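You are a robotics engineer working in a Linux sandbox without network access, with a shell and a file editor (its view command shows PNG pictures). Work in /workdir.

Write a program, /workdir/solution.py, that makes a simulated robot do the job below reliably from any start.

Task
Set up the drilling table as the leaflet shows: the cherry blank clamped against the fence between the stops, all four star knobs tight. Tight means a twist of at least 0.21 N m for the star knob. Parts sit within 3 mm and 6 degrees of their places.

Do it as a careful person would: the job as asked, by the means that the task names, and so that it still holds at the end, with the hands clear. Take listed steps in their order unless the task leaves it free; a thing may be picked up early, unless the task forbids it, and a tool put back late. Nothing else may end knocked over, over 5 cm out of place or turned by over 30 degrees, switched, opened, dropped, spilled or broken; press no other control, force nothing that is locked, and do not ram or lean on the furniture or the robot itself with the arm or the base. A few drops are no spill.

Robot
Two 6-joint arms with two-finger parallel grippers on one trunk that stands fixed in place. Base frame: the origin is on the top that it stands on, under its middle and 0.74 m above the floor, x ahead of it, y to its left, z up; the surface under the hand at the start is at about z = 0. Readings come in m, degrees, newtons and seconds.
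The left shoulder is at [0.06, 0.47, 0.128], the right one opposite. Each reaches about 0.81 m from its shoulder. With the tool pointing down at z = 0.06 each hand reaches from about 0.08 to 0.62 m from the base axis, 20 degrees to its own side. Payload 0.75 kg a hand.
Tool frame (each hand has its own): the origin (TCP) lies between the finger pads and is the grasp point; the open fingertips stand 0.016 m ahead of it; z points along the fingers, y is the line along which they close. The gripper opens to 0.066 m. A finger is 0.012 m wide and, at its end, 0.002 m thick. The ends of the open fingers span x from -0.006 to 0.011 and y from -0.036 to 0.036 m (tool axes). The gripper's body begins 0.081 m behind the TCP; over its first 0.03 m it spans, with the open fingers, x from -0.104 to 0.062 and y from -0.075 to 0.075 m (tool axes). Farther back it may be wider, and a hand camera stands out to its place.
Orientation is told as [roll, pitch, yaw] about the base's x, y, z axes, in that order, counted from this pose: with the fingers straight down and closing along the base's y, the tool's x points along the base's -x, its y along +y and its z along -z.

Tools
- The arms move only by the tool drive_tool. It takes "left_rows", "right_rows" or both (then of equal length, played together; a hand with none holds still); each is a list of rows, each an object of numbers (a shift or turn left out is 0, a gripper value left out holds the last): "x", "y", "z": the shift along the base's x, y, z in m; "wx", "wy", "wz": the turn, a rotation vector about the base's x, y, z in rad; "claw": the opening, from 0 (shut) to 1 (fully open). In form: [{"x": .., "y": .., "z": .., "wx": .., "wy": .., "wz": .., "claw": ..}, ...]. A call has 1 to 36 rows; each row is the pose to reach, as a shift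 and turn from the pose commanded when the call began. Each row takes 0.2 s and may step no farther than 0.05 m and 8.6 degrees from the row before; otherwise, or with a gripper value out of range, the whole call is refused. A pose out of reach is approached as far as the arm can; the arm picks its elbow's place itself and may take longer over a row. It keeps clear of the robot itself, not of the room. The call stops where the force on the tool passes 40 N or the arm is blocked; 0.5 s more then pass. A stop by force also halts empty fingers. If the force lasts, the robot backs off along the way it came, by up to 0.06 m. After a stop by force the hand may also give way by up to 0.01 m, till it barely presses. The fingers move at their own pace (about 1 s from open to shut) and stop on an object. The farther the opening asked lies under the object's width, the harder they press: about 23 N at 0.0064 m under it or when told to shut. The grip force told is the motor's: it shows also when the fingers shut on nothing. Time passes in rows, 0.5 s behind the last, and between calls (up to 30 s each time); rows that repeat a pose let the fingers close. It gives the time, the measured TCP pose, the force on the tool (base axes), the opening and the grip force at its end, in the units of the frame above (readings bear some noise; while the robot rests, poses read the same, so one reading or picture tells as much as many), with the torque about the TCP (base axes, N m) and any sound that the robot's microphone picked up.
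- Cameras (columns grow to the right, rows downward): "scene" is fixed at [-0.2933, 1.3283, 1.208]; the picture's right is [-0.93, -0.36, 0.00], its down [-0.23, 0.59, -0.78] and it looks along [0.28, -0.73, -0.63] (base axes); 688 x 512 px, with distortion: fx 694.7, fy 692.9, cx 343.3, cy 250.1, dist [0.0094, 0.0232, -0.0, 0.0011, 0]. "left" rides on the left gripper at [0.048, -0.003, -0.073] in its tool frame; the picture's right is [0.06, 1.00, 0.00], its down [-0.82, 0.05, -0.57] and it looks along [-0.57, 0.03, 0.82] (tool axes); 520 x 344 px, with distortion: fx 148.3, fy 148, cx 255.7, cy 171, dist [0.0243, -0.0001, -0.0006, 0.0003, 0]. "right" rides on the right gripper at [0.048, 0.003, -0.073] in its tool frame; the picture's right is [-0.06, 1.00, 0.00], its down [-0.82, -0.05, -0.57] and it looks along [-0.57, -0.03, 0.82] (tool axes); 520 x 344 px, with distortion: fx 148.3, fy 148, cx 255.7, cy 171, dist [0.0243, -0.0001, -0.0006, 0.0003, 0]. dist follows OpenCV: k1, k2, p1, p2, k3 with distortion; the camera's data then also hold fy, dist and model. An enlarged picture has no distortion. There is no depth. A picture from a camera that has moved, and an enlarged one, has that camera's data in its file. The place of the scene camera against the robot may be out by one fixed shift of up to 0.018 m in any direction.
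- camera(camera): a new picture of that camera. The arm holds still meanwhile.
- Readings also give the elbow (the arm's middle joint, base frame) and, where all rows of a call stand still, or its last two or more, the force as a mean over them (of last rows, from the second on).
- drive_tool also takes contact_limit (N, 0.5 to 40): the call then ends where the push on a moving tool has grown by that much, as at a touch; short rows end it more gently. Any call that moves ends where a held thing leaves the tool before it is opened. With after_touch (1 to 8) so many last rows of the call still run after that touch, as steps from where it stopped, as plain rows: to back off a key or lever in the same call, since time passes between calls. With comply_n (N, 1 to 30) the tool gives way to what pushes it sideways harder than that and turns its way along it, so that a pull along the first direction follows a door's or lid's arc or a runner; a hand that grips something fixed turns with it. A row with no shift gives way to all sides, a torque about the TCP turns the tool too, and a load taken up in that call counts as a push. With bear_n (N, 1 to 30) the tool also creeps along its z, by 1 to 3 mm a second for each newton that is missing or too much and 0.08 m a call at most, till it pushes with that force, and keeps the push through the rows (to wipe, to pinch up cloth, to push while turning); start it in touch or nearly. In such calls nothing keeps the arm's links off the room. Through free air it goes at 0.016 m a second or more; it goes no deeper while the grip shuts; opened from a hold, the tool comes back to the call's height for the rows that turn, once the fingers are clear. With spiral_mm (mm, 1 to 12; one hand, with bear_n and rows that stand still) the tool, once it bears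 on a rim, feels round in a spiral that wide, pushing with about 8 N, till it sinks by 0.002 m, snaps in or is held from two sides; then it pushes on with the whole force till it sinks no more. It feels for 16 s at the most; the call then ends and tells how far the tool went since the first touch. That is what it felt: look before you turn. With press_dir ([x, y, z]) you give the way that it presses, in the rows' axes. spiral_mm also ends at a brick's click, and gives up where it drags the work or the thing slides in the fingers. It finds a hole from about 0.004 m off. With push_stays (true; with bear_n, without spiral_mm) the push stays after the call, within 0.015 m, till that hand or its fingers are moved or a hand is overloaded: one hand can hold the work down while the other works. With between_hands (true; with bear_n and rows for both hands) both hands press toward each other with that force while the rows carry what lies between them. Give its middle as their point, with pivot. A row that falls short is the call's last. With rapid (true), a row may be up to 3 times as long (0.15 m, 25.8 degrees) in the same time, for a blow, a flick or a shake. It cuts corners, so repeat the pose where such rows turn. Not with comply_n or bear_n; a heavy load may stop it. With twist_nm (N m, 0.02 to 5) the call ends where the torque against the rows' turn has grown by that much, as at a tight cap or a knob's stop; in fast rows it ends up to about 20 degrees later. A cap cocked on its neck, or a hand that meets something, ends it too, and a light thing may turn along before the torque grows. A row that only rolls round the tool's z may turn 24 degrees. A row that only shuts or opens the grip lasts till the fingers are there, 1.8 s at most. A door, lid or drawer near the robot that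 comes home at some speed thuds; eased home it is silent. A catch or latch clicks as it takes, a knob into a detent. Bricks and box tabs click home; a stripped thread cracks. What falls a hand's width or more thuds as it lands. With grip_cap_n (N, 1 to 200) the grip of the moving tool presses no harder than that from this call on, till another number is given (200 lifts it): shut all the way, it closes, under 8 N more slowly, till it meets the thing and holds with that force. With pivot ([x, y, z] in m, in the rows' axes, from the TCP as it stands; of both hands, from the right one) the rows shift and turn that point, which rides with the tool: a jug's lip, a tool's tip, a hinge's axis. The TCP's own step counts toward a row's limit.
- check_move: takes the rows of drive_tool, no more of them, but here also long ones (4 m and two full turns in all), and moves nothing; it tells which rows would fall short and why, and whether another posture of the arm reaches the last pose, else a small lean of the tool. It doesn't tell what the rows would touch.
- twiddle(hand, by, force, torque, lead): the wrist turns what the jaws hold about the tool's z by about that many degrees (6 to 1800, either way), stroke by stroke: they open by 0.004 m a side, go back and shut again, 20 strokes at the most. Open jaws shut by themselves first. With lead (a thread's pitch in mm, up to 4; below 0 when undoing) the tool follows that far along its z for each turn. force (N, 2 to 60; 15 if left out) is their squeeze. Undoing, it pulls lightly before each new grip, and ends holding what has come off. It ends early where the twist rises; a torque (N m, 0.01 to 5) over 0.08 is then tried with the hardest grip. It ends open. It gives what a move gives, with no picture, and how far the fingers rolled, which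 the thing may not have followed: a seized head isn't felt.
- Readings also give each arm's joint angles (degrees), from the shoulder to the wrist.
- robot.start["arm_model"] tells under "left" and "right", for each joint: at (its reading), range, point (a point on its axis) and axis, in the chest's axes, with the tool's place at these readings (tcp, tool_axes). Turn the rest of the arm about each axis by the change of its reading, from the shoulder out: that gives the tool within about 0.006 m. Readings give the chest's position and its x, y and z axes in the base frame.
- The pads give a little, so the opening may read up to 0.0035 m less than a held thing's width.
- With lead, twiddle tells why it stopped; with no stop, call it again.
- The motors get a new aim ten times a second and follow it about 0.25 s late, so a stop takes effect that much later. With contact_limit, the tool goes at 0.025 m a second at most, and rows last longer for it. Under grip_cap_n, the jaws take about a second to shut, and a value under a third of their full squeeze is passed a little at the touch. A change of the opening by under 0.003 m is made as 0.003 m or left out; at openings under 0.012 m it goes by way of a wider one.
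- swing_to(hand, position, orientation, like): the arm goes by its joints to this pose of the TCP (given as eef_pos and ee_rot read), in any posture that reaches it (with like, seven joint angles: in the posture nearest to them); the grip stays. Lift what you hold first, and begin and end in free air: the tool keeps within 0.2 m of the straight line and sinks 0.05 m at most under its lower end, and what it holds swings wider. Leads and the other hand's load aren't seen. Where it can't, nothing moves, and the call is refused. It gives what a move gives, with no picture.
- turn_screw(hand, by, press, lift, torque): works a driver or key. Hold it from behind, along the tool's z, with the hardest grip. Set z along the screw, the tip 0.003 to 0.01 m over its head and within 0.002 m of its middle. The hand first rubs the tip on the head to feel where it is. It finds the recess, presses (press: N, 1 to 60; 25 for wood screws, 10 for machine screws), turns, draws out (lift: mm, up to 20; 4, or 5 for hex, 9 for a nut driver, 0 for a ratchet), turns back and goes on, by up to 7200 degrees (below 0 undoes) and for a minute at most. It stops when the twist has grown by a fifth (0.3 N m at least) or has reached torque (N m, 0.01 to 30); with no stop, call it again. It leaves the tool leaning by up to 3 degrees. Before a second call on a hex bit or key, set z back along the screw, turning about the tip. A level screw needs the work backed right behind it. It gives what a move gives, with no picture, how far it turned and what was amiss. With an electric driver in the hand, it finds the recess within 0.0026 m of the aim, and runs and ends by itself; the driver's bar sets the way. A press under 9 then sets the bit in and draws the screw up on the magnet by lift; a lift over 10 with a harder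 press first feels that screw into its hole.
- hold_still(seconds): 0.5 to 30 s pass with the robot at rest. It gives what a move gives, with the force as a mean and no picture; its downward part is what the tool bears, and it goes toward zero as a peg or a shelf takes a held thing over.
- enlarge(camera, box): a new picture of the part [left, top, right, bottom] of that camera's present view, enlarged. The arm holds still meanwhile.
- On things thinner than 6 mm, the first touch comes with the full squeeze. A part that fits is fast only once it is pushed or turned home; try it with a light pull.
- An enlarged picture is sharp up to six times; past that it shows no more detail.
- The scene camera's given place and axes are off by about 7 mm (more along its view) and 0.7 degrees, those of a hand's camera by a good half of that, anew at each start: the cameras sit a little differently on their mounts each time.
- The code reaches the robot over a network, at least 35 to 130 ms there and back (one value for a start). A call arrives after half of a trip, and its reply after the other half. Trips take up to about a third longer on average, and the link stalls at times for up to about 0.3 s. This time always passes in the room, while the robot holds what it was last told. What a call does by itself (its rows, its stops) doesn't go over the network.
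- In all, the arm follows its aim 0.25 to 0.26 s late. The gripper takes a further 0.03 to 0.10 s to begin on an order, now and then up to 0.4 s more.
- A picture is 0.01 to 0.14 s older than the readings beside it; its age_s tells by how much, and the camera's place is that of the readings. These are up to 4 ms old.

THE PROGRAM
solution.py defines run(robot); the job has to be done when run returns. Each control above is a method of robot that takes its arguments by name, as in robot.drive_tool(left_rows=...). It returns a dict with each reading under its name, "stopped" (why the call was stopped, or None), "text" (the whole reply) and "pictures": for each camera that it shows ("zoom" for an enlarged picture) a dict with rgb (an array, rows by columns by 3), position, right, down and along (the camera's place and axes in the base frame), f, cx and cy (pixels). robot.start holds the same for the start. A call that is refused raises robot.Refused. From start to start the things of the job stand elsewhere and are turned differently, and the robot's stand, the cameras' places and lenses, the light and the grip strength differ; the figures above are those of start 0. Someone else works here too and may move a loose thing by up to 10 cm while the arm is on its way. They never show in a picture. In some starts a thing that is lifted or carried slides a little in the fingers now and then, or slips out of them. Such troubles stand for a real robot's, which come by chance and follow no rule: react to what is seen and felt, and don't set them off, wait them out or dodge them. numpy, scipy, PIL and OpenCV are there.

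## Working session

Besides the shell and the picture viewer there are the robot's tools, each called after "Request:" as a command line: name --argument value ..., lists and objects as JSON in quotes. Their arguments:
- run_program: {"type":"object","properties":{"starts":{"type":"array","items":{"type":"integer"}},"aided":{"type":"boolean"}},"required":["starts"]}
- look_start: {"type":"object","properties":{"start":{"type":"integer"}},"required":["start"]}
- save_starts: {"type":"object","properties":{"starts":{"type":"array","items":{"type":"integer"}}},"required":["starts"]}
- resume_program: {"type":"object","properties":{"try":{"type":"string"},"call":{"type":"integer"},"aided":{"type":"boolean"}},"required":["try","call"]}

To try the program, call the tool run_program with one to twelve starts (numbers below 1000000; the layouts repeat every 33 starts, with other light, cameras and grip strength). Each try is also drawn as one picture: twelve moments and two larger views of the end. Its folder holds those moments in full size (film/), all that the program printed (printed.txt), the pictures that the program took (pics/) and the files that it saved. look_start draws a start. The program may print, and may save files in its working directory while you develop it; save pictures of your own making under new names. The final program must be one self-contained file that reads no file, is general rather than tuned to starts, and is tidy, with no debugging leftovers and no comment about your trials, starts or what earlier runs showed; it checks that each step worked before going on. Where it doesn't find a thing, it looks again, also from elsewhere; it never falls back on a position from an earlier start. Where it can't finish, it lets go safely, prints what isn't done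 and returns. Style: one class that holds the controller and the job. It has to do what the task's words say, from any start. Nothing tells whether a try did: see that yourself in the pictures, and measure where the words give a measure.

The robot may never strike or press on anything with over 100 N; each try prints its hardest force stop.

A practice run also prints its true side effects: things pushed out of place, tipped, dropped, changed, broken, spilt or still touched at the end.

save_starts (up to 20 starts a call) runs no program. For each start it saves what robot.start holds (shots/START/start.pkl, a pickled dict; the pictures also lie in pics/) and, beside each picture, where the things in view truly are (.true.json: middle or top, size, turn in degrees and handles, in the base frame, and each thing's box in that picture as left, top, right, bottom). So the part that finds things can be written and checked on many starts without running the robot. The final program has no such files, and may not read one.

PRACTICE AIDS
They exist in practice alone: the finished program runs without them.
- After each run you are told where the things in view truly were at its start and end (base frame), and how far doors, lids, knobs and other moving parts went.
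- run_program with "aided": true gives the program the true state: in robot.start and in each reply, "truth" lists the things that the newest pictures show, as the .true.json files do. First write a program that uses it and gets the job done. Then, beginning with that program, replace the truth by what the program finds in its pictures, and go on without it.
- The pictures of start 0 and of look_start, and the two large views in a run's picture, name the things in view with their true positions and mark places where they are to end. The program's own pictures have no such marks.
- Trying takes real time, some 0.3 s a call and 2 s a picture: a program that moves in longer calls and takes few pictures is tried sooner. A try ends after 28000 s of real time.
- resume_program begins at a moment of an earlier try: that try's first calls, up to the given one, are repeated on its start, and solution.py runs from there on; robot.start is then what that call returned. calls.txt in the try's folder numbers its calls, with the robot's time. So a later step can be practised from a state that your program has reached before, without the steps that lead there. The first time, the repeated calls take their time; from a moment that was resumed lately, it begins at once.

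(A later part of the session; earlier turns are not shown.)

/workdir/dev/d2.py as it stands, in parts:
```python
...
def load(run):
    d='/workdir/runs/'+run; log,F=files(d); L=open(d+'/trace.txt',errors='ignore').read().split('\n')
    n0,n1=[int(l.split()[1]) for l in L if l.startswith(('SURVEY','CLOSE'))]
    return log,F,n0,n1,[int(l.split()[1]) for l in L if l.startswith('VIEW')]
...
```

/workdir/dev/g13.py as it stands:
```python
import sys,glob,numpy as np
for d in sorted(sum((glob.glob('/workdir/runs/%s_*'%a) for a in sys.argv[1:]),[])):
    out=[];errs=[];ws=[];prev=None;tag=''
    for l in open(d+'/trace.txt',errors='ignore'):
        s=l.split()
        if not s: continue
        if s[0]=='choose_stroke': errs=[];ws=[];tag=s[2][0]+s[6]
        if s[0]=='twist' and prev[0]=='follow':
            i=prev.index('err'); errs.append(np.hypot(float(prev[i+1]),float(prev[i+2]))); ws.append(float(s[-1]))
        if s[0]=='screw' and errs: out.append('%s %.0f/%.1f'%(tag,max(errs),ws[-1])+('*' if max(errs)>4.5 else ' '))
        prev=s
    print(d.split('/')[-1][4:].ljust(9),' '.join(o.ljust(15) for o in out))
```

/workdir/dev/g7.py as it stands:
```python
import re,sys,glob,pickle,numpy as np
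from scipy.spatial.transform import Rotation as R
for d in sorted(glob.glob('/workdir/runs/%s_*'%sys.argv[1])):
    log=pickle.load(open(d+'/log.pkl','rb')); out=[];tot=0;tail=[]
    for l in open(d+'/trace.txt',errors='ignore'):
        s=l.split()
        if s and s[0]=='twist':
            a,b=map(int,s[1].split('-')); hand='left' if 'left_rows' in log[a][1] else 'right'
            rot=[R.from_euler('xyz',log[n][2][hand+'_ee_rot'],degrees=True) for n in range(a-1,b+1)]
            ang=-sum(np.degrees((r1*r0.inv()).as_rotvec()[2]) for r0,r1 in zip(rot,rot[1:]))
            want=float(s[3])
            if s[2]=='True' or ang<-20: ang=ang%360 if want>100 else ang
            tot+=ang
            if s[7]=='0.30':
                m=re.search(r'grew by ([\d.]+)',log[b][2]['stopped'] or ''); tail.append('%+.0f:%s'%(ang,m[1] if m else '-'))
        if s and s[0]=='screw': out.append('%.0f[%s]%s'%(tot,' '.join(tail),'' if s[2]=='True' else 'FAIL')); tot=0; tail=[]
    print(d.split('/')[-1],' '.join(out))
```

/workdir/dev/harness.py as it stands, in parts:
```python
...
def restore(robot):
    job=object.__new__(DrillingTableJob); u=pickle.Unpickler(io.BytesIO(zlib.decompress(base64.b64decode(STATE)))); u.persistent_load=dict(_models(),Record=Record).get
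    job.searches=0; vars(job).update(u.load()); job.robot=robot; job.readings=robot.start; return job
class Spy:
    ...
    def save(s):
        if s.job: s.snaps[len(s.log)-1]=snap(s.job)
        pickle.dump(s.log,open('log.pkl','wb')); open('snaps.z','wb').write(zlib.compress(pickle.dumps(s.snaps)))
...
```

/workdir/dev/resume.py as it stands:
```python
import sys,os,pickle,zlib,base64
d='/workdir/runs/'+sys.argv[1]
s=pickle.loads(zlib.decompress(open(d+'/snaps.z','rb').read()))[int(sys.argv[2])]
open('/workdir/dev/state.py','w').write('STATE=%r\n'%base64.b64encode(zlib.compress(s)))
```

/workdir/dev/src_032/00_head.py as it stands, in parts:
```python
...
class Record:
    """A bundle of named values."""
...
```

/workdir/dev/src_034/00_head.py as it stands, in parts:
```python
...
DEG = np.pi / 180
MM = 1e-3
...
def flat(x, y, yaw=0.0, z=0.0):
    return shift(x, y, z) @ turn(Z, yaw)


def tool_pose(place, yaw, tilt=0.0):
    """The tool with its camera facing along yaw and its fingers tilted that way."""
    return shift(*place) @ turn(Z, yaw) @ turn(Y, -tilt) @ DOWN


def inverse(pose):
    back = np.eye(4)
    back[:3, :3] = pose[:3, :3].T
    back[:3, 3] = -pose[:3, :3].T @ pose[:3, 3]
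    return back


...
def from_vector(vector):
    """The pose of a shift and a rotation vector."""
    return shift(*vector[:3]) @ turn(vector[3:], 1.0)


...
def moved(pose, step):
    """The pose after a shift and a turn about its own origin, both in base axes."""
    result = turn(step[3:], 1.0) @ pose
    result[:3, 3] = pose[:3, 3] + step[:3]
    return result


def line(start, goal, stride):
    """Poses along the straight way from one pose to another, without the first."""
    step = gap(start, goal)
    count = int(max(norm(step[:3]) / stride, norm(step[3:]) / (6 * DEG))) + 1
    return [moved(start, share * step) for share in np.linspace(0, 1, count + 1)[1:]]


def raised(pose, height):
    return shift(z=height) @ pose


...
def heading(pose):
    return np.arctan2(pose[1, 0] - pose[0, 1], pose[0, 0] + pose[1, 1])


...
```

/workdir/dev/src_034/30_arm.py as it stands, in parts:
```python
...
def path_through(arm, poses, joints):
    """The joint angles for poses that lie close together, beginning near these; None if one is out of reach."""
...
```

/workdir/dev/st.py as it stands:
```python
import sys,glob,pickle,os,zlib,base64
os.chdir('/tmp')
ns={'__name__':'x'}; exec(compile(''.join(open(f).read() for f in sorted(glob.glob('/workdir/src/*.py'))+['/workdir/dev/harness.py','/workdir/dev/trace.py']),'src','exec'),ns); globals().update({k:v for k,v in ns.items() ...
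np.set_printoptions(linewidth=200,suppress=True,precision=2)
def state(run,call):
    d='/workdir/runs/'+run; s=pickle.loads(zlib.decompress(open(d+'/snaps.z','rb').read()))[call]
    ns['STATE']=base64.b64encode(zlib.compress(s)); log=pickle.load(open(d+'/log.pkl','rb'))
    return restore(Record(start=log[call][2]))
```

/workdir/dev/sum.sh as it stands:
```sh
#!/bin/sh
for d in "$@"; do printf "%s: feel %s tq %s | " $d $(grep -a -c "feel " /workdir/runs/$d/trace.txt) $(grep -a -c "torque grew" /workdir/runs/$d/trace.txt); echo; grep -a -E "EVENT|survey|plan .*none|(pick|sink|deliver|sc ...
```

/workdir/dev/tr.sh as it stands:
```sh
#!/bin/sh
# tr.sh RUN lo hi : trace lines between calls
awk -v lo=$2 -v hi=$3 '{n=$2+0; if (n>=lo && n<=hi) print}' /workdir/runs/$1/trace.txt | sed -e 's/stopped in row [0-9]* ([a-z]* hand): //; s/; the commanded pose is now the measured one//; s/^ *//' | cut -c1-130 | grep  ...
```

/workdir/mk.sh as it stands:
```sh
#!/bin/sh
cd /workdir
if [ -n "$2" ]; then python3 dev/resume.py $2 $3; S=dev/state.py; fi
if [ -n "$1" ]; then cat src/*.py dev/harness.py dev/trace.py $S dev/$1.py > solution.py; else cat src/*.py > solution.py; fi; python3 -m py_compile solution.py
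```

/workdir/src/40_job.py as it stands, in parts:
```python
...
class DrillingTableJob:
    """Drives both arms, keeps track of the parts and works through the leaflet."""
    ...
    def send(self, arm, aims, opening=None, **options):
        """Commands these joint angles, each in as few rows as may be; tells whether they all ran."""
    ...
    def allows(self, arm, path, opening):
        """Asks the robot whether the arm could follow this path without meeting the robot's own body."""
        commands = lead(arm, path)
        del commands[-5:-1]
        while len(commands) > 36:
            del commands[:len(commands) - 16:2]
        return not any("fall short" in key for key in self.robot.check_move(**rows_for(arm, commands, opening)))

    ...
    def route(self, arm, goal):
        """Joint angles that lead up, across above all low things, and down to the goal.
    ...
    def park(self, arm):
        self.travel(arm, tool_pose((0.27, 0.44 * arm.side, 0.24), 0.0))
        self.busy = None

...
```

```bash
cd /workdir; sh dev/sum.sh 041_start176 041_start152 041_start162 041_start165 041_start170 041_start175 041_start181 041_start182 041_start192 | cut -c1-170; python3 dev/g13.py 041; python3 dev/g7.py 041 | tail -12
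```

```text
041_start176: feel 1 tq 9 | 
  pick 545-547 False
  deliver 545-547 False
  EVENT 585 right the held thing left the tool None [] held stop block 220.6 54.8 170.1 -11
  travel 585-585 False r z148.1 err -241.4 132.7 22.0 -0.1 -0.2 92.6 F [0 -2 -1]
  approach 585-585 None
  put_back 586-588 None
  survey 589-631 [blank arm arm riser riser knob knob block block@90]
  deliver 575-631 False
  pick 659-661 False
  deliver 659-661 False
  EVENT 669 right the held thing left the tool None [] held stop block 216.7 144.5 97.3 -11
  check_grip 670-669 False -178.8 88.7 34.1 0.5 -0.5 92.6
  pick 663-676 False
  deliver 663-676 False
  examine 882-883 False cherry blank 0.00 23.3 0.8 29.5 1.1 0.4 -179.5
  pick 989-991 False
  deliver 989-991 False
041_start152: feel 3 tq 8 | 
  EVENT 700 right the held thing left the tool None [] held walnut riser 140.3 -70.0 62.5 -15
  check_grip 701-700 False -247.7 -131.6 34.9 -0.1 -0.4 33.0
  pick 694-706 False
  deliver 694-706 False
041_start162: feel 2 tq 8 | 
  examine 428-429 False stop block 0.00 -165.3 -90.3 -0.8 0.4 -0.2 -90.0
  survey 430-473 [blank arm arm riser riser knob knob block block]
  pick 427-473 False
  deliver 427-473 False
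041_start165: feel 2 tq 8 | 
  EVENT 123 left the held thing left the tool None [] held maple fence 230.6 25.1 81.8 108.
  check_grip 124-123 False -168.3 -43.7 41.8 1.8 -2.1 -177.2
  pick 116-129 False
  deliver 116-129 False
041_start170: feel 4 tq 8 | 
  survey 45-81 [fence blank block block arm arm insert riser riser@20 knob knob knob knob]
  EVENT 95 left the held thing left the tool None [] held backer insert 355.8 112.3 149.3 -2
  travel 94-95 False l z60.0 err 17.8 54.8 89.3 4.5 19.2 -8.4 F [2 -3 0]
  approach 94-95 None
  put_back 96-98 None
  survey 99-139 [fence blank block block arm arm riser riser@20 knob knob knob knob insert]
  deliver 84-139 False
  EVENT 655 left the held thing left the tool None [] held stop block 233.3 412.0 97.0 89.
  check_grip 656-655 False -174.5 346.7 32.8 0.2 0.3 59.0
  pick 649-660 False
  deliver 649-660 False
041_start175: feel 6 tq 8 | 
041_start181: feel 5 tq 8 | 
  plan 597-631 none
  survey 632-672 [blank arm arm riser riser knob knob block]
  EVENT 713 left None None [left hand out of reach approached as far as the arm can] held stop block 259.1 221.7 185.1 -7
  travel 713-713 False l z67.1 err 20.5 82.8 118.0 -1.6 -1.6 -3.6 F [-7 13 -5]
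  approach 713-713 None
  put_back 714-723 None
  deliver 704-725 False
  examine 818-819 False cherry blank 0.00 23.4 -0.2 29.5 0.6 -0.0 -179.8
041_start182: feel 4 tq 8 | 
  examine 800-801 False hold-down arm 0.00 43.7 -371.3 -2.6 0.5 1.0 179.0
  survey 802-845 [knob knob arm arm]
  pick 799-845 False
  deliver 799-845 False
041_start192: feel 4 tq 8 | 
start152  r30 3/31.8      l120 3/32.2     r120 3/32.1     l120 2/31.9    
start162  r60 4/32.2      l120 3/32.2     r120 4/32.2     l120 3/32.2    
start163  r60 4/31.9      l120 2/31.9    
start165  r30 3/31.9      l120 3/31.9     r60 2/31.9      l120 2/32.1    
start170  r30 4/31.9      l120 1/31.9     r120 2/31.9     l120 2/31.9    
start175  r60 5/32.0*     l60 3/32.0      r120 2/32.2     l120 2/32.2    
start176  r30 4/31.9      l120 4/31.9     r60 2/31.9      l120 1/31.9    
start181  r30 4/31.9      l120 4/32.1     r60 3/32.1      l120 2/32.1    
start182  r30 4/32.0      l120 3/32.1     r120 3/32.1     l120 1/32.0    
start192  r60 3/31.7      l60 5/32.0*     r120 3/32.0     l120 1/32.0    
041_start152 2205[+5:-] 2178[+5:-] 2257[+7:-] 2180[+7:-]
041_start162 2197[+3:-] 2214[+2:-] 2195[+11:-] 2180[+5:-]
041_start163 2180[+3:-] 2195[+6:-]
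041_start165 2242[+1:-] 2237[+4:-] 2229[+7:-] 2261[+9:-]
041_start170 2160[+4:-] 2220[+7:-] 2179[+7:-] 2179[+8:-]
041_start175 2213[+5:-] 2193[+2:-] 2194[+10:-] 2206[+5:-]
041_start176 2159[+10:-] 2176[+5:-] 2349[+4:-] 2238[+22:- +10:-]
041_start181 2180[+1:-] 2203[+5:-] 2170[+4:-] 2190[+8:-]
041_start182 2189[+3:-] 2236[+5:-] 2219[+4:-] 2196[+10:-]
041_start192 2232[+7:-] 2207[+12:-] 2193[+8:-] 2178[+7:-]
```

```bash
cd /workdir; sh dev/tr.sh 041_start181 585 730 '^ *m |follow|claw' | cut -c1-190 | head -70
```

```text
check_grip 590-591 True 71.3 -136.7 30.0 -0.0 0.0 0.1
let_go 592-594 None
examine 595-596 True stop block 0.84 71.0 -136.8 29.6 -0.0 0.4 0.1
park 597-597 None
allows 598-598 False 213.8 461.1 95.1 -115.7 -137.4 0.5
allows 599-599 False 212.9 466.4 95.1 137.5 -115.7 -0.6
allows 600-600 False 213.1 465.6 95.3 113.1 134.4 -6.4
allows 601-601 False 213.7 461.9 95.3 -134.8 113.6 7.7
allows 602-602 False 214.6 456.7 94.7 -112.7 -133.8 -5.4
allows 603-603 False 212.1 470.9 94.7 134.4 -113.1 6.5
allows 604-604 False 212.3 470.1 95.3 109.9 130.7 -12.0
allows 605-605 False 214.5 457.4 95.3 -131.5 110.8 14.4
allows 606-606 False 215.4 452.2 94.2 -109.6 -130.1 -11.1
allows 607-607 False 211.4 475.3 94.2 131.2 -110.4 13.2
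allows 608-608 False 211.5 474.8 95.1 106.7 126.9 -17.3
allows 609-609 False 215.3 452.7 95.1 -128.0 107.9 20.9
allows 610-610 False 216.2 447.7 93.5 -106.4 -126.2 -16.4
allows 611-611 False 210.6 479.9 93.5 127.8 -107.5 19.7
allows 612-612 False 210.6 479.7 94.8 103.3 122.9 -22.4
allows 613-613 False 216.1 447.8 94.8 -124.4 104.9 27.0
allows 614-614 False 217.0 443.0 92.6 -103.1 -122.2 -21.5
allows 615-615 False 209.8 484.5 92.6 124.2 -104.4 25.8
allows 616-616 False 217.8 438.1 91.6 -99.7 -118.1 -26.3
allows 617-617 False 208.9 489.4 91.6 120.5 -101.2 31.7
allows 618-618 False 209.7 484.8 94.3 99.8 118.8 -27.2
allows 619-619 False 217.0 442.7 94.3 -120.5 101.7 32.9
allows 620-620 False 218.7 432.9 90.4 -96.2 -113.9 -30.8
allows 621-621 False 208.0 494.6 90.5 116.6 -97.9 37.3
allows 622-622 False 208.8 490.3 93.6 96.3 114.7 -31.7
allows 623-623 False 218.0 437.2 93.6 -116.6 98.4 38.4
allows 624-624 False 219.7 427.1 89.1 -92.6 -109.7 -35.1
allows 625-625 False 207.0 500.4 89.2 112.6 -94.5 42.6
allows 626-626 False 207.7 496.4 92.8 92.6 110.4 -36.0
allows 627-627 False 219.0 431.0 92.8 -112.5 95.0 43.8
allows 628-628 False 220.8 420.5 87.8 -89.0 -105.3 -39.2
allows 629-629 False 205.8 507.0 87.8 108.4 -90.9 47.7
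allows 630-630 False 206.5 503.4 91.8 89.0 106.1 -40.0
allows 631-631 False 220.2 424.0 91.8 -108.3 91.5 48.8
plan 597-631 none
survey 632-672 ['blank', 'arm', 'arm', 'riser', 'riser', 'knob', 'knob', 'block']
allows 673-673 False 224.2 462.5 96.6 116.6 137.0 0.4
allows 674-674 False 223.3 467.8 96.6 -136.9 116.5 -0.2
allows 675-675 False 224.0 463.7 96.8 113.6 133.4 -5.6
allows 676-676 False 223.5 466.7 96.8 -133.8 113.9 6.8
allows 677-677 False 224.4 461.4 96.2 -113.7 -133.6 -6.4
allows 678-678 False 223.2 469.0 96.2 134.2 -114.2 7.2
allows 679-679 False 223.8 464.8 96.8 110.4 129.7 -11.2
allows 680-680 False 223.7 465.5 96.8 -130.6 111.1 13.5
allows 681-681 False 224.6 460.3 95.7 -110.5 -129.9 -12.0
allows 682-682 False 223.0 470.0 95.7 130.9 -111.5 14.0
allows 683-683 False 223.6 466.0 96.6 107.2 125.9 -16.6
allows 684-684 False 223.9 464.4 96.6 -127.2 108.1 19.9
allows 685-685 False 224.7 459.3 94.9 -107.2 -126.1 -17.4
allows 686-686 False 222.8 471.1 95.0 127.4 -108.5 20.4
allows 687-687 False 223.5 467.2 96.3 103.9 121.9 -21.7
allows 688-688 False 224.1 463.2 96.3 -123.6 105.0 26.1
allows 689-689 False 224.9 458.3 94.1 -103.9 -122.2 -22.5
allows 690-690 False 222.7 472.0 94.1 123.8 -105.5 26.5
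allows 691-691 False 225.0 457.4 93.1 -100.4 -118.1 -27.3
allows 692-692 False 222.5 472.9 93.1 120.0 -102.3 32.4
allows 693-693 False 223.3 468.3 95.8 100.4 117.9 -26.5
allows 694-694 False 224.3 462.1 95.8 -119.8 101.8 31.9
allows 695-695 False 225.2 456.6 91.9 -96.8 -114.0 -31.8
allows 696-696 False 222.4 473.7 91.9 116.1 -98.9 37.9
allows 697-697 False 223.1 469.4 95.1 96.9 113.7 -31.1
allows 698-698 False 224.5 460.9 95.1 -115.9 98.5 37.5
allows 699-699 False 225.3 455.9 90.6 -93.2 -109.7 -36.2
allows 700-700 False 222.3 474.4 90.7 112.0 -95.5 43.2
allows 701-701 False 222.9 470.5 94.3 93.4 109.5 -35.5
allows 702-702 False 224.6 459.9 94.3 -111.9 95.0 42.7
```

```bash
cd /workdir; cat > dev/h3.py <<'E'
# the table's drift, as the arms' base errors show it
exec(open('/workdir/dev/st.py').read())
import sys
for run in sys.argv[1:]:
    d='/workdir/runs/'+run; S=pickle.loads(zlib.decompress(open(d+'/snaps.z','rb').read())); log=pickle.load(open(d+'/log.pkl','rb')); last={}
    for n in sorted(S)[90::6]:
        ns['STATE']=base64.b64encode(zlib.compress(S[n])); job=restore(Record(start=log[n][2]))
        for a in job.arms:
            t=inverse(from_vector(a.errors[12:]))@moved(job.table,-a.trim*0); v=np.r_[t[:2,3]/MM,heading(t)/DEG]
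            if a.name not in last or np.abs((v-last[a.name])*(1,1,3)).max()>1.5: print(run,n,a.name,v.round(1)); last[a.name]=v
E
python3 dev/h3.py 041_start176; grep -E "^(screw|install|slide)" runs/041_start176/trace.txt | cut -c1-90
```

```text
041_start176 90 left [394.8  58.1  -0.4]
041_start176 90 right [386.4  67.7   0.7]
041_start176 474 left [391.7  59.2   0.1]
041_start176 492 left [389.2  60.8   1.1]
041_start176 510 left [387.1  62.1   1.7]
041_start176 696 right [381.9  68.2   1.3]
041_start176 792 left [386.3  62.4   2.2]
041_start176 876 right [381.1  70.5   1.8]
041_start176 900 right [378.4  70.1   2.3]
041_start176 924 right [377.2  70.9   2.9]
install 82-117 INSTALLED backer insert 19.3 0.6 11.9 -0.2 -0.0 -0.1
install 118-151 INSTALLED maple fence 69.4 -0.9 30.1 -0.1 0.1 -179.9
install 152-186 INSTALLED star knob 69.2 -70.9 83.6 0.4 0.6 135.0
screw 187-392 True
install 393-450 INSTALLED star knob 69.5 70.3 84.1 -1.5 -0.4 44.7
screw 451-541 True
install 544-716 INSTALLED stop block 70.9 -136.0 30.7 0.2 0.1 -179.6
install 717-818 INSTALLED stop block 69.4 134.3 30.1 -0.4 0.4 0.2
install 819-843 INSTALLED cherry blank -3.5 -0.3 29.8 -0.0 0.2 -179.6
slide_home 844-883 None
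install 884-921 INSTALLED walnut riser -45.9 -70.4 25.1 0.2 0.1 0.0
install 922-986 INSTALLED walnut riser -45.4 70.4 25.2 -0.0 0.3 179.9
install 987-1027 INSTALLED hold-down arm -44.8 -69.9 47.1 -0.2 -2.0 0.1
install 1028-1095 INSTALLED hold-down arm -44.9 70.5 47.8 -0.8 -0.4 0.1
install 1099-1139 INSTALLED star knob -45.2 -71.3 75.1 -1.2 -1.4 150.0
screw 1140-1250 True
install 1251-1280 INSTALLED star knob -45.4 68.7 73.3 0.3 0.3 150.2
screw 1281-1373 True
```

```bash
cd /workdir; sh dev/tr.sh 041_start181 700 790 '^ *m |allows.*False' | cut -c1-190 | head -50; python3 - <<'E'
import pickle
log=pickle.load(open('/workdir/runs/041_start181/log.pkl','rb'))
for n in (598,631,673,702,703): print(n,log[n][2]['text'][:500].replace('\n',' | '),len(log[n][1]['left_rows']))
print(log[713][2]['text'][:900])
E
```

```text
allows 703-703 True 225.4 455.3 89.3 -89.5 -105.4 -40.2
travel 704-704 True l z89.3 err -0.4 -0.5 -1.0 0.0 0.2 0.2 F [-2, 2, -1]
examine 705-706 True stop block 0.96 -178.2 405.8 0.3 -0.3 0.1 99.6
follow 707-707 True l z75.2 err 0.0 0.3 -0.9 0.2 0.4 -0.1 F [2, -1, -3]
follow 708-708 True l z58.7 err -0.8 -0.2 -0.4 0.2 0.1 0.1 F [-1, 2, -1]
claw 709-709 0.0 -> 29.4 29.4 N
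follow 710-710 True l z93.7 err -0.1 -0.1 -0.3 -0.2 -0.0 0.0 F [1, 0, -2]
check_grip 711-712 True -178.1 405.8 35.2 -0.1 -0.5 -80.4
pick 704-712 True
EVENT 713 left None None ['left hand out of reach, approached as far as the arm can'] held stop block 259.1 221.7 185.1 -7
travel 713-713 False l z67.1 err 20.5 82.8 118.0 -1.6 -1.6 -3.6 F [-7, 13, -5]
approach 713-713 None
travel 714-714 True l z88.4 err -1.2 -1.8 3.6 -0.4 -0.0 0.2 F [4, -2, -2]
follow 715-715 True l z81.9 err 0.1 -0.9 0.2 -0.1 -0.1 0.2 F [4, -2, -3]
follow 716-716 True l z72.2 err -0.0 -0.7 0.1 -0.0 0.0 0.2 F [1, -2, -2]
follow 717-717 True l z67.8 err 0.5 -0.9 0.0 0.0 -0.2 0.2 F [3, -3, -2]
follow 718-718 True l z63.3 err -0.0 -1.0 0.5 -0.3 -0.3 0.1 F [-2, 2, 1]
follow 719-719 True l z59.3 err -0.1 -0.8 0.2 -0.2 -0.2 0.2 F [-2, 1, -2]
follow 720-720 True l z55.4 err 0.8 -0.7 2.8 0.2 -0.3 -0.1 F [0, -2, 10]
lower 715-720 True level 0.0 miss 1.1 -0.5 -0.2 0.2 -0.3 -0.1
claw 721-722 39.0 -> 39.4 0.1 N
follow 723-723 True l z89.0 err 0.1 -0.4 0.4 -0.3 -0.2 -0.1 F [1, -1, -2]
let_go 721-723 None
put_back 714-723 None
examine 724-725 True stop block 0.96 -177.4 405.1 0.3 -0.1 -0.4 -80.3
deliver 704-725 False
allows 726-726 True 224.3 460.8 96.6 116.4 136.9 -0.2
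plan 726-726 stop block cost 4.4 left at [224.0, 461.0, 64.0] slant 0 via None
travel 727-727 True l z96.6 err 0.7 0.3 1.0 0.0 -0.5 -0.2 F [-5, 2, -2]
examine 728-729 True stop block 0.89 -177.6 405.6 0.7 0.2 0.2 -80.2
follow 730-730 True l z82.9 err 0.4 0.1 1.1 0.1 -0.1 0.3 F [2, 1, -1]
follow 731-731 True l z64.7 err -0.2 0.0 -0.1 0.2 0.2 0.3 F [-2, 1, 0]
claw 732-733 0.0 -> 29.4 29.4 N
follow 734-734 True l z99.7 err -0.2 -0.5 0.2 0.0 0.1 0.1 F [2, 1, -1]
check_grip 735-736 True -177.5 405.3 36.0 0.3 -0.2 -80.3
pick 727-736 True
travel 737-737 True l z147.9 err 0.1 -0.5 -0.8 -0.0 0.1 -0.1 F [1, -1, -1]
check_grip 738-739 True 70.0 134.3 83.2 0.0 0.2 -0.1
follow 740-740 True l z143.1 err 0.5 -1.0 -0.6 -0.2 -0.1 -0.1 F [8, -6, 2]
follow 741-741 True l z143.1 err 0.9 0.6 -0.3 0.2 -0.3 -0.1 F [3, -2, -2]
follow 742-742 True l z143.1 err 0.3 -0.5 -0.2 -0.2 -0.1 0.1 F [11, -7, 3]
check_grip 743-744 True 70.6 134.3 78.8 -0.2 -0.0 0.3
follow 745-745 True l z143.1 err -0.4 0.4 0.0 0.1 0.3 0.1 F [2, -2, -1]
approach 737-745 ..
follow 746-746 True l z138.6 err -0.4 0.4 0.6 -0.0 0.2 0.1 F [-6, 5, -4]
follow 747-747 True l z134.7 err -0.0 0.2 -0.3 -0.0 0.2 0.1 F [2, -1, -1]
lower 746-747 True level 40.0 miss -0.2 0.1 40.3 -0.0 0.2 0.1
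check_grip 748-749 True 69.8 135.1 70.4 -0.0 0.2 0.4
follow 750-750 True l z124.4 err 0.1 -0.3 -0.3 -0.0 0.1 -0.0 F [7, -4, 1]
follow 751-751 True l z114.1 err -0.3 0.2 -1.3 -0.0 0.2 0.0 F [6, -4, 0]
598 left hand would fall short: row 24, 25, 26, 27, 28 (row 24: the arm would meet the robot's body; short by 0.005 m and 0.0 degrees; another posture of the arm reaches the last pose) 32
631 left hand would fall short: row 24 (row 24: the arm would meet the robot's body; short by 0.011 m and 0.0 degrees; another posture of the arm reaches the last pose) 30
673 left hand would fall short: row 23, 24, 25 (row 23: the arm would meet the robot's body; short by 0.006 m and 0.0 degrees; another posture of the arm reaches the last pose) 30
702 left hand would fall short: row 23, 24 (row 23: the arm would meet the robot's body; short by 0.004 m and 0.0 degrees; another posture of the arm reaches the last pose) 29
703 every row is in reach 22
time_s: 1562.6
left_eef_pos: [0.2541, 0.2269, 0.1901]
left_ee_rot: [1.7, 47.7, -61.9]
left_force: [-6.8, 12.6, -4.7]
left_moment: [-0.26, -0.24, -0.1]
left_grip_width: 0.0294
left_finger_force: 28.9
left_joint angles: [55.5, 21.0, 0.0, 81.0, -7.9, 125.2, -8.9]
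left_elbow: [0.1519, 0.336, 0.387]
left hand out of reach, approached as far as the arm can: row 17 (row 17: joint 5 at its end (1 is at the shoulder); short by 0.007 m and 0.0 degrees)
right_eef_pos: [0.2757, -0.4388, 0.2423]
right_ee_rot: [-2.7, -1.0, 3.8]
right_force: [1.1, -0.3, 0.5]
right_moment: [-0.02, 0.05, -0.03]
right_grip_width: 0.0659
right_finger_force: 0.2
right_joint angles: [10.9, -27.1, 0.0, 113.4, -2.8, 93.1, 6.9]
right_elbow: [-0.0221, -0.4856, 0.4219]
left joints allow a turn about the tool's z of: [160.0, -180.0]
chest position: [0.0001, -0.0, 0.1279]
chest axes: [[1.0, 0.0, 0.0], [0.0, 1.0, 0.0], [0.0, 0.0, 1.
```

```bash
cd /workdir; sh dev/tr.sh 041_start176 451 541 | cut -c1-170 | head -110
```

```text
choose_stroke 451-450 left cost 3.7 swing 120 slant 0
travel 451-451 True l z138.0 err -0.3 -0.8 -2.9 0.2 0.1 -0.1 F [13, -10, 4]
examine 452-453 True star knob 0.68 69.4 70.3 84.2 -1.3 -0.6 44.6
follow 454-454 True l z123.0 err 0.5 1.2 -0.5 0.1 0.1 0.0 F [6, -4, 1]
follow 455-455 True l z123.0 err 0.7 -0.6 0.1 -0.1 -0.1 -0.1 F [12, -10, 4]
follow 456-456 True l z98.0 err -0.5 0.2 2.7 -0.1 -0.2 0.2 F [-10, 8, -5]
follow 457-457 True l z98.0 err 0.4 0.6 -4.5 0.1 0.3 0.0 F [8, -5, -1]
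follow 458-458 True l z98.0 err 0.5 0.1 0.1 -0.0 -0.1 -0.1 F [12, -10, 2]
claw 459-459 0.0 -> 30.4 32.9 N
follow 460-461 True l z95.4 err -2.2 -0.7 0.2 0.2 0.2 0.1 F [-7, 5, -1]
twist 460-461 True 234 by 6.0 tq 0.15 now -160.2 M [-0.02, 0.15, 0.05] op 30.4
claw 462-463 50.0 -> 50.5 0.0 N
m 464 drilling table 0.87 233 -1.2 -1.2 0.4 0.0 -0.0 -0.3
follow 465-466 True l z98.0 err 1.3 0.3 -2.3 0.1 0.2 0.0 F [12, -9, 2]
claw 467-467 0.0 -> 30.0 32.7 N
follow 468-469 True l z93.3 err -3.0 0.4 -0.2 0.5 0.4 -0.0 F [-16, 12, -3]
twist 468-469 True 240 by 6.0 tq 0.15 now -160.2 M [-0.31, -0.45, 0.06] op 30.0
claw 470-471 50.0 -> 50.2 0.2 N
m 472 drilling table 0.86 230 -1.8 -2.6 0.6 -0.0 0.0 -0.7
follow 473-474 True l z98.0 err 0.6 -0.4 -0.1 -0.1 -0.1 -0.1 F [12, -11, 2]
claw 475-475 0.0 -> 31.2 32.6 N
follow 476-477 True l z95.5 err -2.1 0.5 -0.6 0.3 0.1 -0.0 F [2, -3, 0]
twist 476-477 True 240 by 6.0 tq 0.15 now -160.4 M [0.19, 0.11, 0.02] op 30.8
claw 478-479 50.0 -> 49.8 0.1 N
m 480 drilling table 0.87 231 -1.2 -1.9 -0.2 -0.1 0.0 -0.5
follow 481-482 True l z98.0 err -0.3 1.3 -0.7 0.1 0.2 0.0 F [-6, 6, -5]
claw 483-483 0.0 -> 31.9 33.5 N
follow 484-485 True l z97.3 err -3.4 -0.7 0.3 0.4 0.5 0.0 F [-4, 2, 1]
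twist 484-485 True 240 by 6.0 tq 0.15 now -160.1 M [0.05, 0.2, 0.02] op 31.9
claw 486-487 50.0 -> 49.8 0.0 N
m 488 drilling table 0.89 230 -1.4 -2.0 -0.1 0.1 0.0 -0.5
follow 489-490 True l z98.0 err -1.3 0.5 -3.3 0.2 0.2 -0.0 F [-4, 3, -5]
follow 491-491 True l z98.0 err 1.4 -1.7 3.2 -0.2 -0.4 -0.0 F [10, -9, 2]
follow 492-492 True l z98.0 err -0.2 0.1 0.1 -0.1 0.0 -0.0 F [-2, 3, -4]
claw 493-493 0.0 -> 31.9 33.0 N
follow 494-495 True l z97.4 err -0.0 -0.3 0.0 0.3 0.0 0.0 F [6, -6, -1]
twist 494-495 True 240 by 6.0 tq 0.15 now -160.1 M [0.08, -0.05, 0.01] op 31.9
claw 496-497 50.0 -> 49.8 0.0 N
follow 498-499 True l z98.0 err 0.5 0.7 1.0 -0.0 -0.1 0.1 F [5, -4, 0]
claw 500-500 0.0 -> 31.9 32.9 N
follow 501-502 True l z98.3 err -4.0 0.3 0.2 0.5 0.4 0.1 F [-4, 2, 0]
twist 501-502 True 240 by 6.0 tq 0.15 now -160.0 M [-0.12, -0.04, 0.09] op 31.9
claw 503-504 50.0 -> 49.8 0.0 N
m 505 drilling table 0.89 229 -2.1 -3.0 -0.0 -0.1 -0.0 -0.7
follow 506-507 True l z98.0 err 0.7 -0.8 0.5 -0.1 -0.1 0.3 F [1, 0, -2]
claw 508-508 0.0 -> 31.9 33.1 N
follow 509-510 True l z97.6 err 0.3 1.5 0.1 0.2 -0.2 0.3 F [15, -12, 4]
twist 509-510 True 240 by 6.0 tq 0.15 now -159.9 M [0.08, 0.26, 0.04] op 31.9
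claw 511-512 50.0 -> 50.2 0.1 N
follow 513-514 True l z98.0 err 0.7 0.4 -0.4 -0.0 0.0 -0.1 F [12, -10, 1]
claw 515-515 0.0 -> 31.9 33.0 N
follow 516-517 True l z96.9 err -0.9 0.0 0.0 0.4 0.4 0.3 F [-16, 13, -5]
twist 516-517 True 240 by 6.0 tq 0.15 now -160.1 M [-0.42, -0.4, 0.08] op 31.9
claw 518-519 50.0 -> 49.8 0.0 N
follow 520-521 True l z98.0 err -0.9 -0.5 1.4 -0.1 -0.1 -0.1 F [11, -9, 2]
claw 522-522 0.0 -> 31.9 33.0 N
follow 523-524 True l z98.4 err 1.3 1.8 0.0 0.3 -0.0 -0.1 F [4, -2, 0]
twist 523-524 True 240 by 6.0 tq 0.15 now -160.4 M [0.41, -0.23, 0.06] op 31.9
claw 525-525 50.0 -> 50.2 0.0 N
follow 526-527 True l z98.0 err -1.2 0.7 -2.5 0.2 0.2 0.1 F [12, -10, 1]
follow 528-528 True l z98.0 err -0.6 0.6 0.3 0.2 0.2 0.1 F [1, -1, -3]
claw 529-529 0.0 -> 31.9 33.2 N
EVENT 530 left the torque grew by the amount asked None [] held None 464.2 128.1 98.4 94.
follow 530-530 False l z97.5 err -0.0 -0.3 0.8 -0.0 -0.1 -136.4 F [-13, 11, -2]
twist 530-530 False 240 by 6.0 tq 0.15 now 63.5 M [-0.58, -0.66, -0.21] op 31.9
claw 531-532 50.0 -> 50.2 0.0 N
follow 533-533 True l z98.0 err 2.5 -1.0 10.2 -0.4 1.0 1.4 F [-10, 8, -4]
follow 534-534 True l z98.0 err -0.4 -0.8 -2.2 0.2 0.1 0.1 F [2, -1, -2]
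claw 535-535 0.0 -> 31.9 33.1 N
EVENT 536 left the torque grew by the amount asked None [] held None 464.6 127.5 96.0 -92
follow 536-536 False l z95.9 err -0.1 -0.1 0.1 0.0 0.0 16.7 F [2, -2, 1]
twist 536-536 False 22 by 1.2 tq 0.30 now -61.7 M [0.34, -0.22, -0.04] op 31.9
claw 537-538 50.0 -> 49.8 0.1 N
follow 539-539 True l z130.9 err 1.8 -1.7 9.3 -0.9 -0.9 0.3 F [9, -7, 2]
examine 540-541 True star knob 0.72 69.5 70.8 77.4 -1.2 0.7 149.5
screw 451-541 True
```

```bash
cd /workdir; python3 -c "
from PIL import Image
im=Image.open('runs/041_start176/film.png'); print(im.size)
w,h=im.size
im.crop((0,int(h*0.5),w,h)).save('v/a.png')"; sed -n 1,80p src/00_head.py
```

```text
(1280, 1000)
"""Sets up the drilling table: insert, fence, knobs, stops, blank, risers, hold-down arms, knobs.

Every part is found, and every fit is aimed, by matching the edges of a small model of it to
the pictures of the hand cameras. The table serves as the target on which the arms calibrate
themselves. Poses are 4 x 4 matrices; lengths are in metres, except in the models' drawings.
"""
from itertools import product
from types import SimpleNamespace as Record

import cv2
import numpy as np
from scipy.linalg import block_diag
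from scipy.ndimage import gaussian_filter1d
from scipy.spatial import ConvexHull
from scipy.spatial.transform import Rotation

X, Y, Z = np.eye(3)
DEG = np.pi / 180
MM = 1e-3
DOWN = np.diag([-1.0, 1.0, -1.0, 1.0])      # the tool with its fingers straight down


def among(record, records):
    """Whether this very record is one of these."""
    return any(record is each for each in records)


# ---------------------------------------------------------------- poses

def shift(x=0.0, y=0.0, z=0.0):
    pose = np.eye(4)
    pose[:3, 3] = x, y, z
    return pose


def turn(axis, angle, about=(0.0, 0.0, 0.0)):
    pose = np.eye(4)
    pose[:3, :3] = cv2.Rodrigues(np.asarray(axis, float) * angle)[0]
    pose[:3, 3] = about - pose[:3, :3] @ about
    return pose


def flat(x, y, yaw=0.0, z=0.0):
    return shift(x, y, z) @ turn(Z, yaw)


def tool_pose(place, yaw, tilt=0.0):
    """The tool with its camera facing along yaw and its fingers tilted that way."""
    return shift(*place) @ turn(Z, yaw) @ turn(Y, -tilt) @ DOWN


def inverse(pose):
    back = np.eye(4)
    back[:3, :3] = pose[:3, :3].T
    back[:3, 3] = -pose[:3, :3].T @ pose[:3, 3]
    return back


def carry(pose, points):
    return np.asarray(points) @ pose[:3, :3].T + pose[:3, 3]


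def from_vector(vector):
    """The pose of a shift and a rotation vector."""
    return shift(*vector[:3]) @ turn(vector[3:], 1.0)


def to_vector(pose):
    return gap(np.eye(4), pose)


def gap(start, goal):
    """Shift and rotation vector, in base axes, that lead from one pose to another."""
    return np.concatenate([goal[:3, 3] - start[:3, 3], cv2.Rodrigues(goal[:3, :3] @ start[:3, :3].T)[0].ravel()])


def moved(pose, step):
    """The pose after a shift and a turn about its own origin, both in base axes."""
    result = turn(step[3:], 1.0) @ pose
    result[:3, 3] = pose[:3, 3] + step[:3]
```

View /workdir/v/a.png

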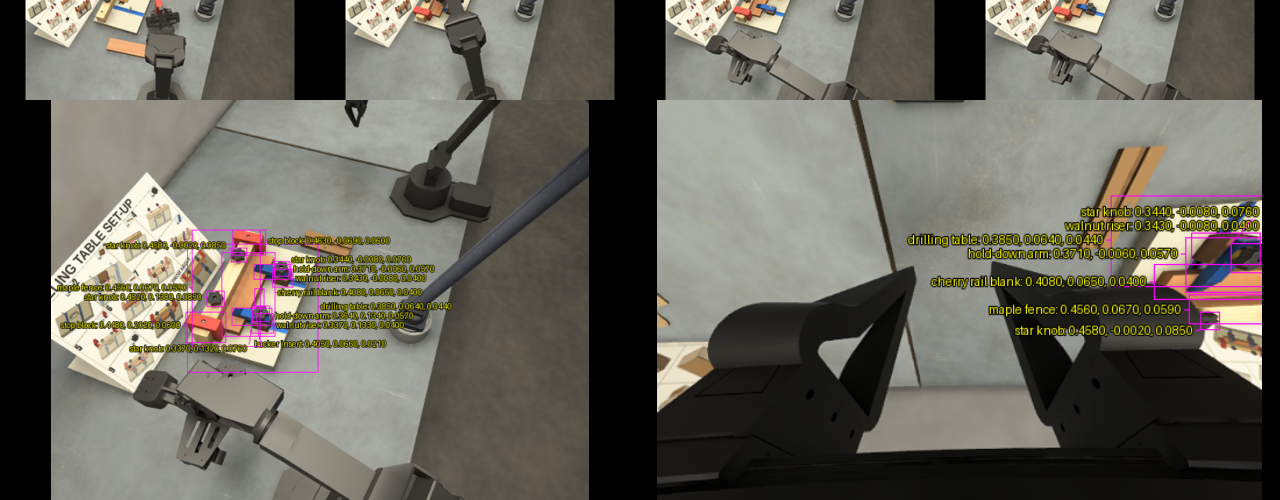

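```bash
cd /workdir; cat > dev/x15.py <<'E'
def experiment(robot):
    job=DrillingTableJob(robot); arm=job.arms[0]; job.busy=None; job.table=flat(0.35,0)
    job.park(arm)
    for now in (66,44,20):
        job.send(arm,[arm.command]*6,now*MM)
        for asked in (66,44):
            for yaw in (0,99.6,-80):
                s=''
                for x in range(190,245,6):
                    tool=tool_pose((x*MM,0.461,0.06),yaw*DEG); above=raised(tool,0.035)
                    path=job.route(arm,above); dip=path and path_through(arm,line(above,tool,10*MM)+line(tool,above,10*MM),path[-1])
                    s+='-' if not dip else 'Y' if job.allows(arm,path+dip,asked*MM) else 'n'
                print(now,asked,yaw,s)
E
./mk.sh x15
```

```text
(no output)
```

Request:
run_program --starts '[181]' --aided true

```text
start 181: the program ran to its end; ended at 26 s after 184 calls; force stops 0; side effects: none; picture: runs/042_start181/film.png
truly, at the start (base frame, m): drilling table middle [0.395, 0.06, 0.044], turned -90.0 degrees; backer insert middle [0.629, 0.277, 0.009], turned 38.0 degrees; maple fence middle [0.208, 0.024, 0.029], turned -92.0 degrees; cherry rail blank middle [0.345, 0.322, 0.01], turned 1.0 degrees; stop block middle [0.075, 0.102, 0.029], turned -5.0 degrees; walnut riser middle [0.108, 0.004, 0.015], turned 82.0 degrees; hold-down arm middle [0.458, -0.172, 0.008], turned 74.0 degrees; stop block middle [0.208, 0.466, 0.029], turned -170.0 degrees; walnut riser middle [0.025, -0.291, 0.015], turned 31.0 degrees; hold-down arm middle [0.41, -0.413, 0.008], turned -149.0 degrees; star knob middle [0.112, -0.226, 0.011], turned -104.0 degrees; star knob middle [0.142, -0.288, 0.011], turned -46.0 degrees; star knob middle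 [0.377, -0.253, 0.011], turned 30.0 degrees; star knob middle [0.255, -0.234, 0.011], turned -11.0 degrees; drilling table leaflet middle [0.638, -0.024, 0.133], turned -87.0 degrees
truly, at the end (base frame, m): drilling table middle [0.395, 0.06, 0.044], turned -90.0 degrees; backer insert middle [0.629, 0.277, 0.009], turned 38.0 degrees; maple fence middle [0.208, 0.024, 0.029], turned -92.0 degrees; cherry rail blank middle [0.345, 0.322, 0.01], turned 1.0 degrees; stop block middle [0.075, 0.102, 0.029], turned -5.0 degrees; walnut riser middle [0.108, 0.004, 0.015], turned 82.0 degrees; hold-down arm middle [0.458, -0.172, 0.008], turned 74.0 degrees; stop block middle [0.208, 0.466, 0.029], turned -170.0 degrees; walnut riser middle [0.025, -0.291, 0.015], turned 31.0 degrees; hold-down arm middle [0.41, -0.413, 0.008], turned -149.0 degrees; star knob middle [0.112, -0.226, 0.011], turned -104.0 degrees; star knob middle [0.142, -0.288, 0.011], turned -46.0 degrees; star knob middle [0.377, -0.253, 0.011], turned 30.0 degrees; star knob middle [0.255, -0.234, 0.011], turned -11.0 degrees; drilling table leaflet middle [0.638, -0.024, 0.133], turned -87.0 degrees
66 66 0 YYYYYYYYYY
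66 66 99.6 nnnnnnYYYY
66 66 -80 nnnnnnYYYY
66 44 0 YYYYYYYYYY
66 44 99.6 nnnnnnYYYY
66 44 -80 nnnnnnYYYY
44 66 0 YYYYYYYYYY
44 66 99.6 nnnnYYYYYY
44 66 -80 nnnnYYYYYY
44 44 0 YYYYYYYYYY
44 44 99.6 nnnnYYYYYY
44 44 -80 nnnnYYYYYY
20 66 0 YYYYYYYYYY
20 66 99.6 nnYYYYYYYY
20 66 -80 nnYYYYYYYY
20 44 0 YYYYYYYYYY
20 44 99.6 nnYYYYYYYY
20 44 -80 nnYYYYYYYY
cpu 6 calls 185
```

```bash
cd /workdir; for d in runs/03[0348]_* runs/041_*; do n=${d##*start}; c=$(grep -c "allows.*False" $d/trace.txt); o=$(grep -c "EVENT.*out of reach" $d/trace.txt); p=$(grep -c "plan .* none" $d/trace.txt); echo "$((n%33)) ${d##*/} refused $c outreach $o none $p"; done | sort -n | awk '$4>0||$6>0||$8>0'; echo; for d in runs/03[0348]_* runs/041_*; do n=${d##*start}; echo $((n%33)); done | sort -n | uniq -c | awk '{printf "%s:%s ",$2,$1}'; cat dev/pl.sh; cat dev/fake.py | head -70
```

```text
0 038_start132 refused 0 outreach 9 none 4
2 038_start134 refused 3 outreach 0 none 0
5 041_start170 refused 1 outreach 0 none 0
7 030_start40 refused 0 outreach 0 none 3
7 038_start139 refused 6 outreach 2 none 0
9 033_start75 refused 1 outreach 0 none 0
10 034_start109 refused 1 outreach 0 none 0
11 034_start110 refused 2 outreach 0 none 0
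11 041_start176 refused 1 outreach 0 none 0
13 030_start46 refused 27 outreach 2 none 0
13 034_start112 refused 15 outreach 0 none 0
16 030_start49 refused 17 outreach 0 none 0
16 034_start115 refused 1 outreach 0 none 0
16 041_start181 refused 65 outreach 1 none 1
17 030_start50 refused 1 outreach 0 none 0
17 041_start182 refused 2 outreach 0 none 0
18 033_start84 refused 2 outreach 0 none 0
20 041_start152 refused 1 outreach 0 none 0
21 030_start54 refused 1 outreach 0 none 0
21 034_start120 refused 4 outreach 1 none 0
24 033_start90 refused 3 outreach 0 none 0
25 033_start91 refused 1 outreach 0 none 0
26 033_start92 refused 6 outreach 0 none 0
27 030_start60 refused 1 outreach 0 none 0
27 034_start126 refused 2 outreach 0 none 0
27 041_start192 refused 1 outreach 0 none 0
31 030_start64 refused 3 outreach 0 none 0
31 041_start163 refused 0 outreach 0 none 4
32 033_start98 refused 17 outreach 2 none 0

0:2 1:1 2:1 3:1 4:1 5:2 6:2 7:2 8:1 9:2 10:2 11:2 12:1 13:2 14:1 15:1 16:3 17:3 18:1 19:2 20:2 21:2 22:1 23:1 24:1 25:1 26:1 27:3 28:1 29:1 30:2 31:2 32:1 #!/bin/sh
# offline planning statistics
cd /workdir; for n in "$@"; do python3 dev/fake.py $n; grep -a -E "plan |False" /tmp/trace.txt | grep -v twist | grep -v follow | awk '/plan/{s=""; for(i=3;i<=NF;i++){ if($i=="cost"){s=$(i-1)":"$(i+1)substr($(i+2),1,1)} if($i=="slant"){s=s"/"$(i+1)} if($i=="via"&&$(i+1)!="None"){s=s"*"}} printf "%s ", s; next} {printf "[%s] ", $0} END{print ""}'; done
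import sys,glob,pickle,os,time,zlib
os.chdir('/tmp')
ns={'__name__':'x'}; exec(compile(''.join(open(f).read() for f in sorted(glob.glob('/workdir/src/*.py'))+['/workdir/dev/harness.py','/workdir/dev/trace.py']),'src','exec'),ns); globals().update({k:v for k,v in ns.items() if k!='__name__'})
NAMES={'maple fence':FENCE,'cherry rail blank':BLANK,'stop block':STOP,'hold-down arm':CLAMP,'backer insert':INSERT,'walnut riser':RISER,'star knob':KNOB}
class Fake:
    class Refused(Exception): pass
    def __init__(s,n):
        s.start=pickle.load(open(f'/workdir/shots/{n}/start.pkl','rb')); s.cmd={h:read_pose(s.start,h) for h in('left','right')}; s.op={'left':.066,'right':.066}; s.t=0; s.turned=0; s.calls=0; s.q={}
    def reply(s,stopped=None):
        r={'stopped':stopped,'pictures':{}}
        for a in s.job.arms:
            h=a.name; q=backward(a,s.cmd[h],s.q.get(h,a.joints))
            if q is None: q=a.joints
            q=q-play(a,q)[0]; q=backward(a,s.cmd[h],q) if False else q; p=forward(a,q)[0]
            r[h+'_eef_pos']=p[:3,3]; r[h+'_ee_rot']=Rotation.from_matrix((p@DOWN)[:3,:3]).as_euler('xyz',degrees=True); j=np.zeros(7); j[MOVING]=q/DEG
            r[h+'_joint angles']=j; r[h+'_grip_width']=s.op[h]; r[h+'_force']=r[h+'_moment']=[0,0,0]; r[h+'_finger_force']=0
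        return r
    def check_move(s,**k):
        h='left' if 'left_rows' in k else 'right'; rows=k[h+'_rows']; assert 1<=len(rows)<=36; s.checks=getattr(s,'checks',0)+1
        for row in rows:
            p=moved(s.cmd[h],np.array([row[a] for a in('x','y','z','wx','wy','wz')]))
            for d,r in ((0,.12),(.06,.14)):
                q=carry(p,-d*Z)
                if q[2]<.16 and np.linalg.norm(POSTS[1:]-q[:2],axis=1).min()<r: return {h+' hand would fall short':1}
        return {}
    def drive_tool(s,**k):
        h='left' if 'left_rows' in k else 'right'; rows=k[h+'_rows']; assert 1<=len(rows)<=36; prev=c0=s.cmd[h]; s.t+=.2*len(rows)+.5; s.calls+=1
        for row in rows:
            p=moved(c0,np.array([row[a] for a in('x','y','z','wx','wy','wz')])); g=gap(prev,p); assert norm(g[:3])<=.05 and norm(g[3:])<=8.6*DEG,(g,); prev=p
            a=s.job.arms[h=='right']; q=backward(a,p,s.q.get(h,a.joints)); s.q[h]=s.q.get(h,a.joints) if q is None else q
            if 'twist_nm' in k:
                s.turned+=abs(g[5])/DEG
                if s.turned>2218: s.cmd[h]=p; s.turned=0 if k['twist_nm']>.2 else s.turned; return s.reply('torque')
        s.cmd[h]=p
        if 'claw' in row: s.op[h]=row['claw']*.066 or s.width; s.t+=.8*(len(rows)==1)
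        return s.reply()
def make(n):
    import json
    f=Fake(n); spy=Spy(f); job=DrillingTableJob(spy); f.job=job; job.parts=[]
    ts={}
    for g in glob.glob(f'/workdir/shots/{n}/pics/*.true.json'):
        d=json.load(open(g))
        for t in (d if isinstance(d,list) else d['things']): ts[t['name'],tuple(t['centre'])]=t
    for t in ts.values():
        c=t['centre']; yaw=t['yaw']*DEG
        if t['name']=='drilling table': job.table=flat(c[0],c[1],yaw+np.pi/2)
        elif t['name'] in NAMES:
            m=NAMES[t['name']]; yaw+=np.pi/2*among(m,(FENCE,BLANK))
            job.parts.append(Record(model=m,pose=flat(c[0],c[1],yaw)@shift(*-m.middle*(1,1,0)),fitted=False))
        elif 'leaflet' in t['name']: job.leaflet=[(LEAFLET,flat(c[0],c[1],yaw+np.pi/2)@shift(-.0965))]
    job.picture=lambda arm:None; job.views_of=lambda *a:[None]; job.sight_table=lambda *a:True; job.survey=lambda *a,**k:None
    ns['match']=lambda *a,**k:Record(move=np.eye(4),share=.9,count=100,doubt=np.eye(6))
    ns['identify']=lambda v,m,p,*a:Record(pose=p,share=.9)
    p0=job.pick
    def pick(plan): f.width=plan.take.grip.width; return p0(plan)
    job.pick=pick; s0=job.screw
    def screw(knob,seat): f.width=.032; knob.pose=shift(*seat[:3,3]-knob.pose[:3,3])@knob.pose; return s0(knob,seat)
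    job.screw=screw
    instrument(job,spy); spy.job=None; return f,job
if __name__=='__main__':
    for n in map(int,sys.argv[1:]):
        f,job=make(n); t=time.process_time(); n0=len(job.parts)
        job.prepare=lambda:None; job.work(); r=f.checks
        print(n,n0,r,'calls',f.calls,'time %.0f cpu %.0f'%(f.t,time.process_time()-t))
```

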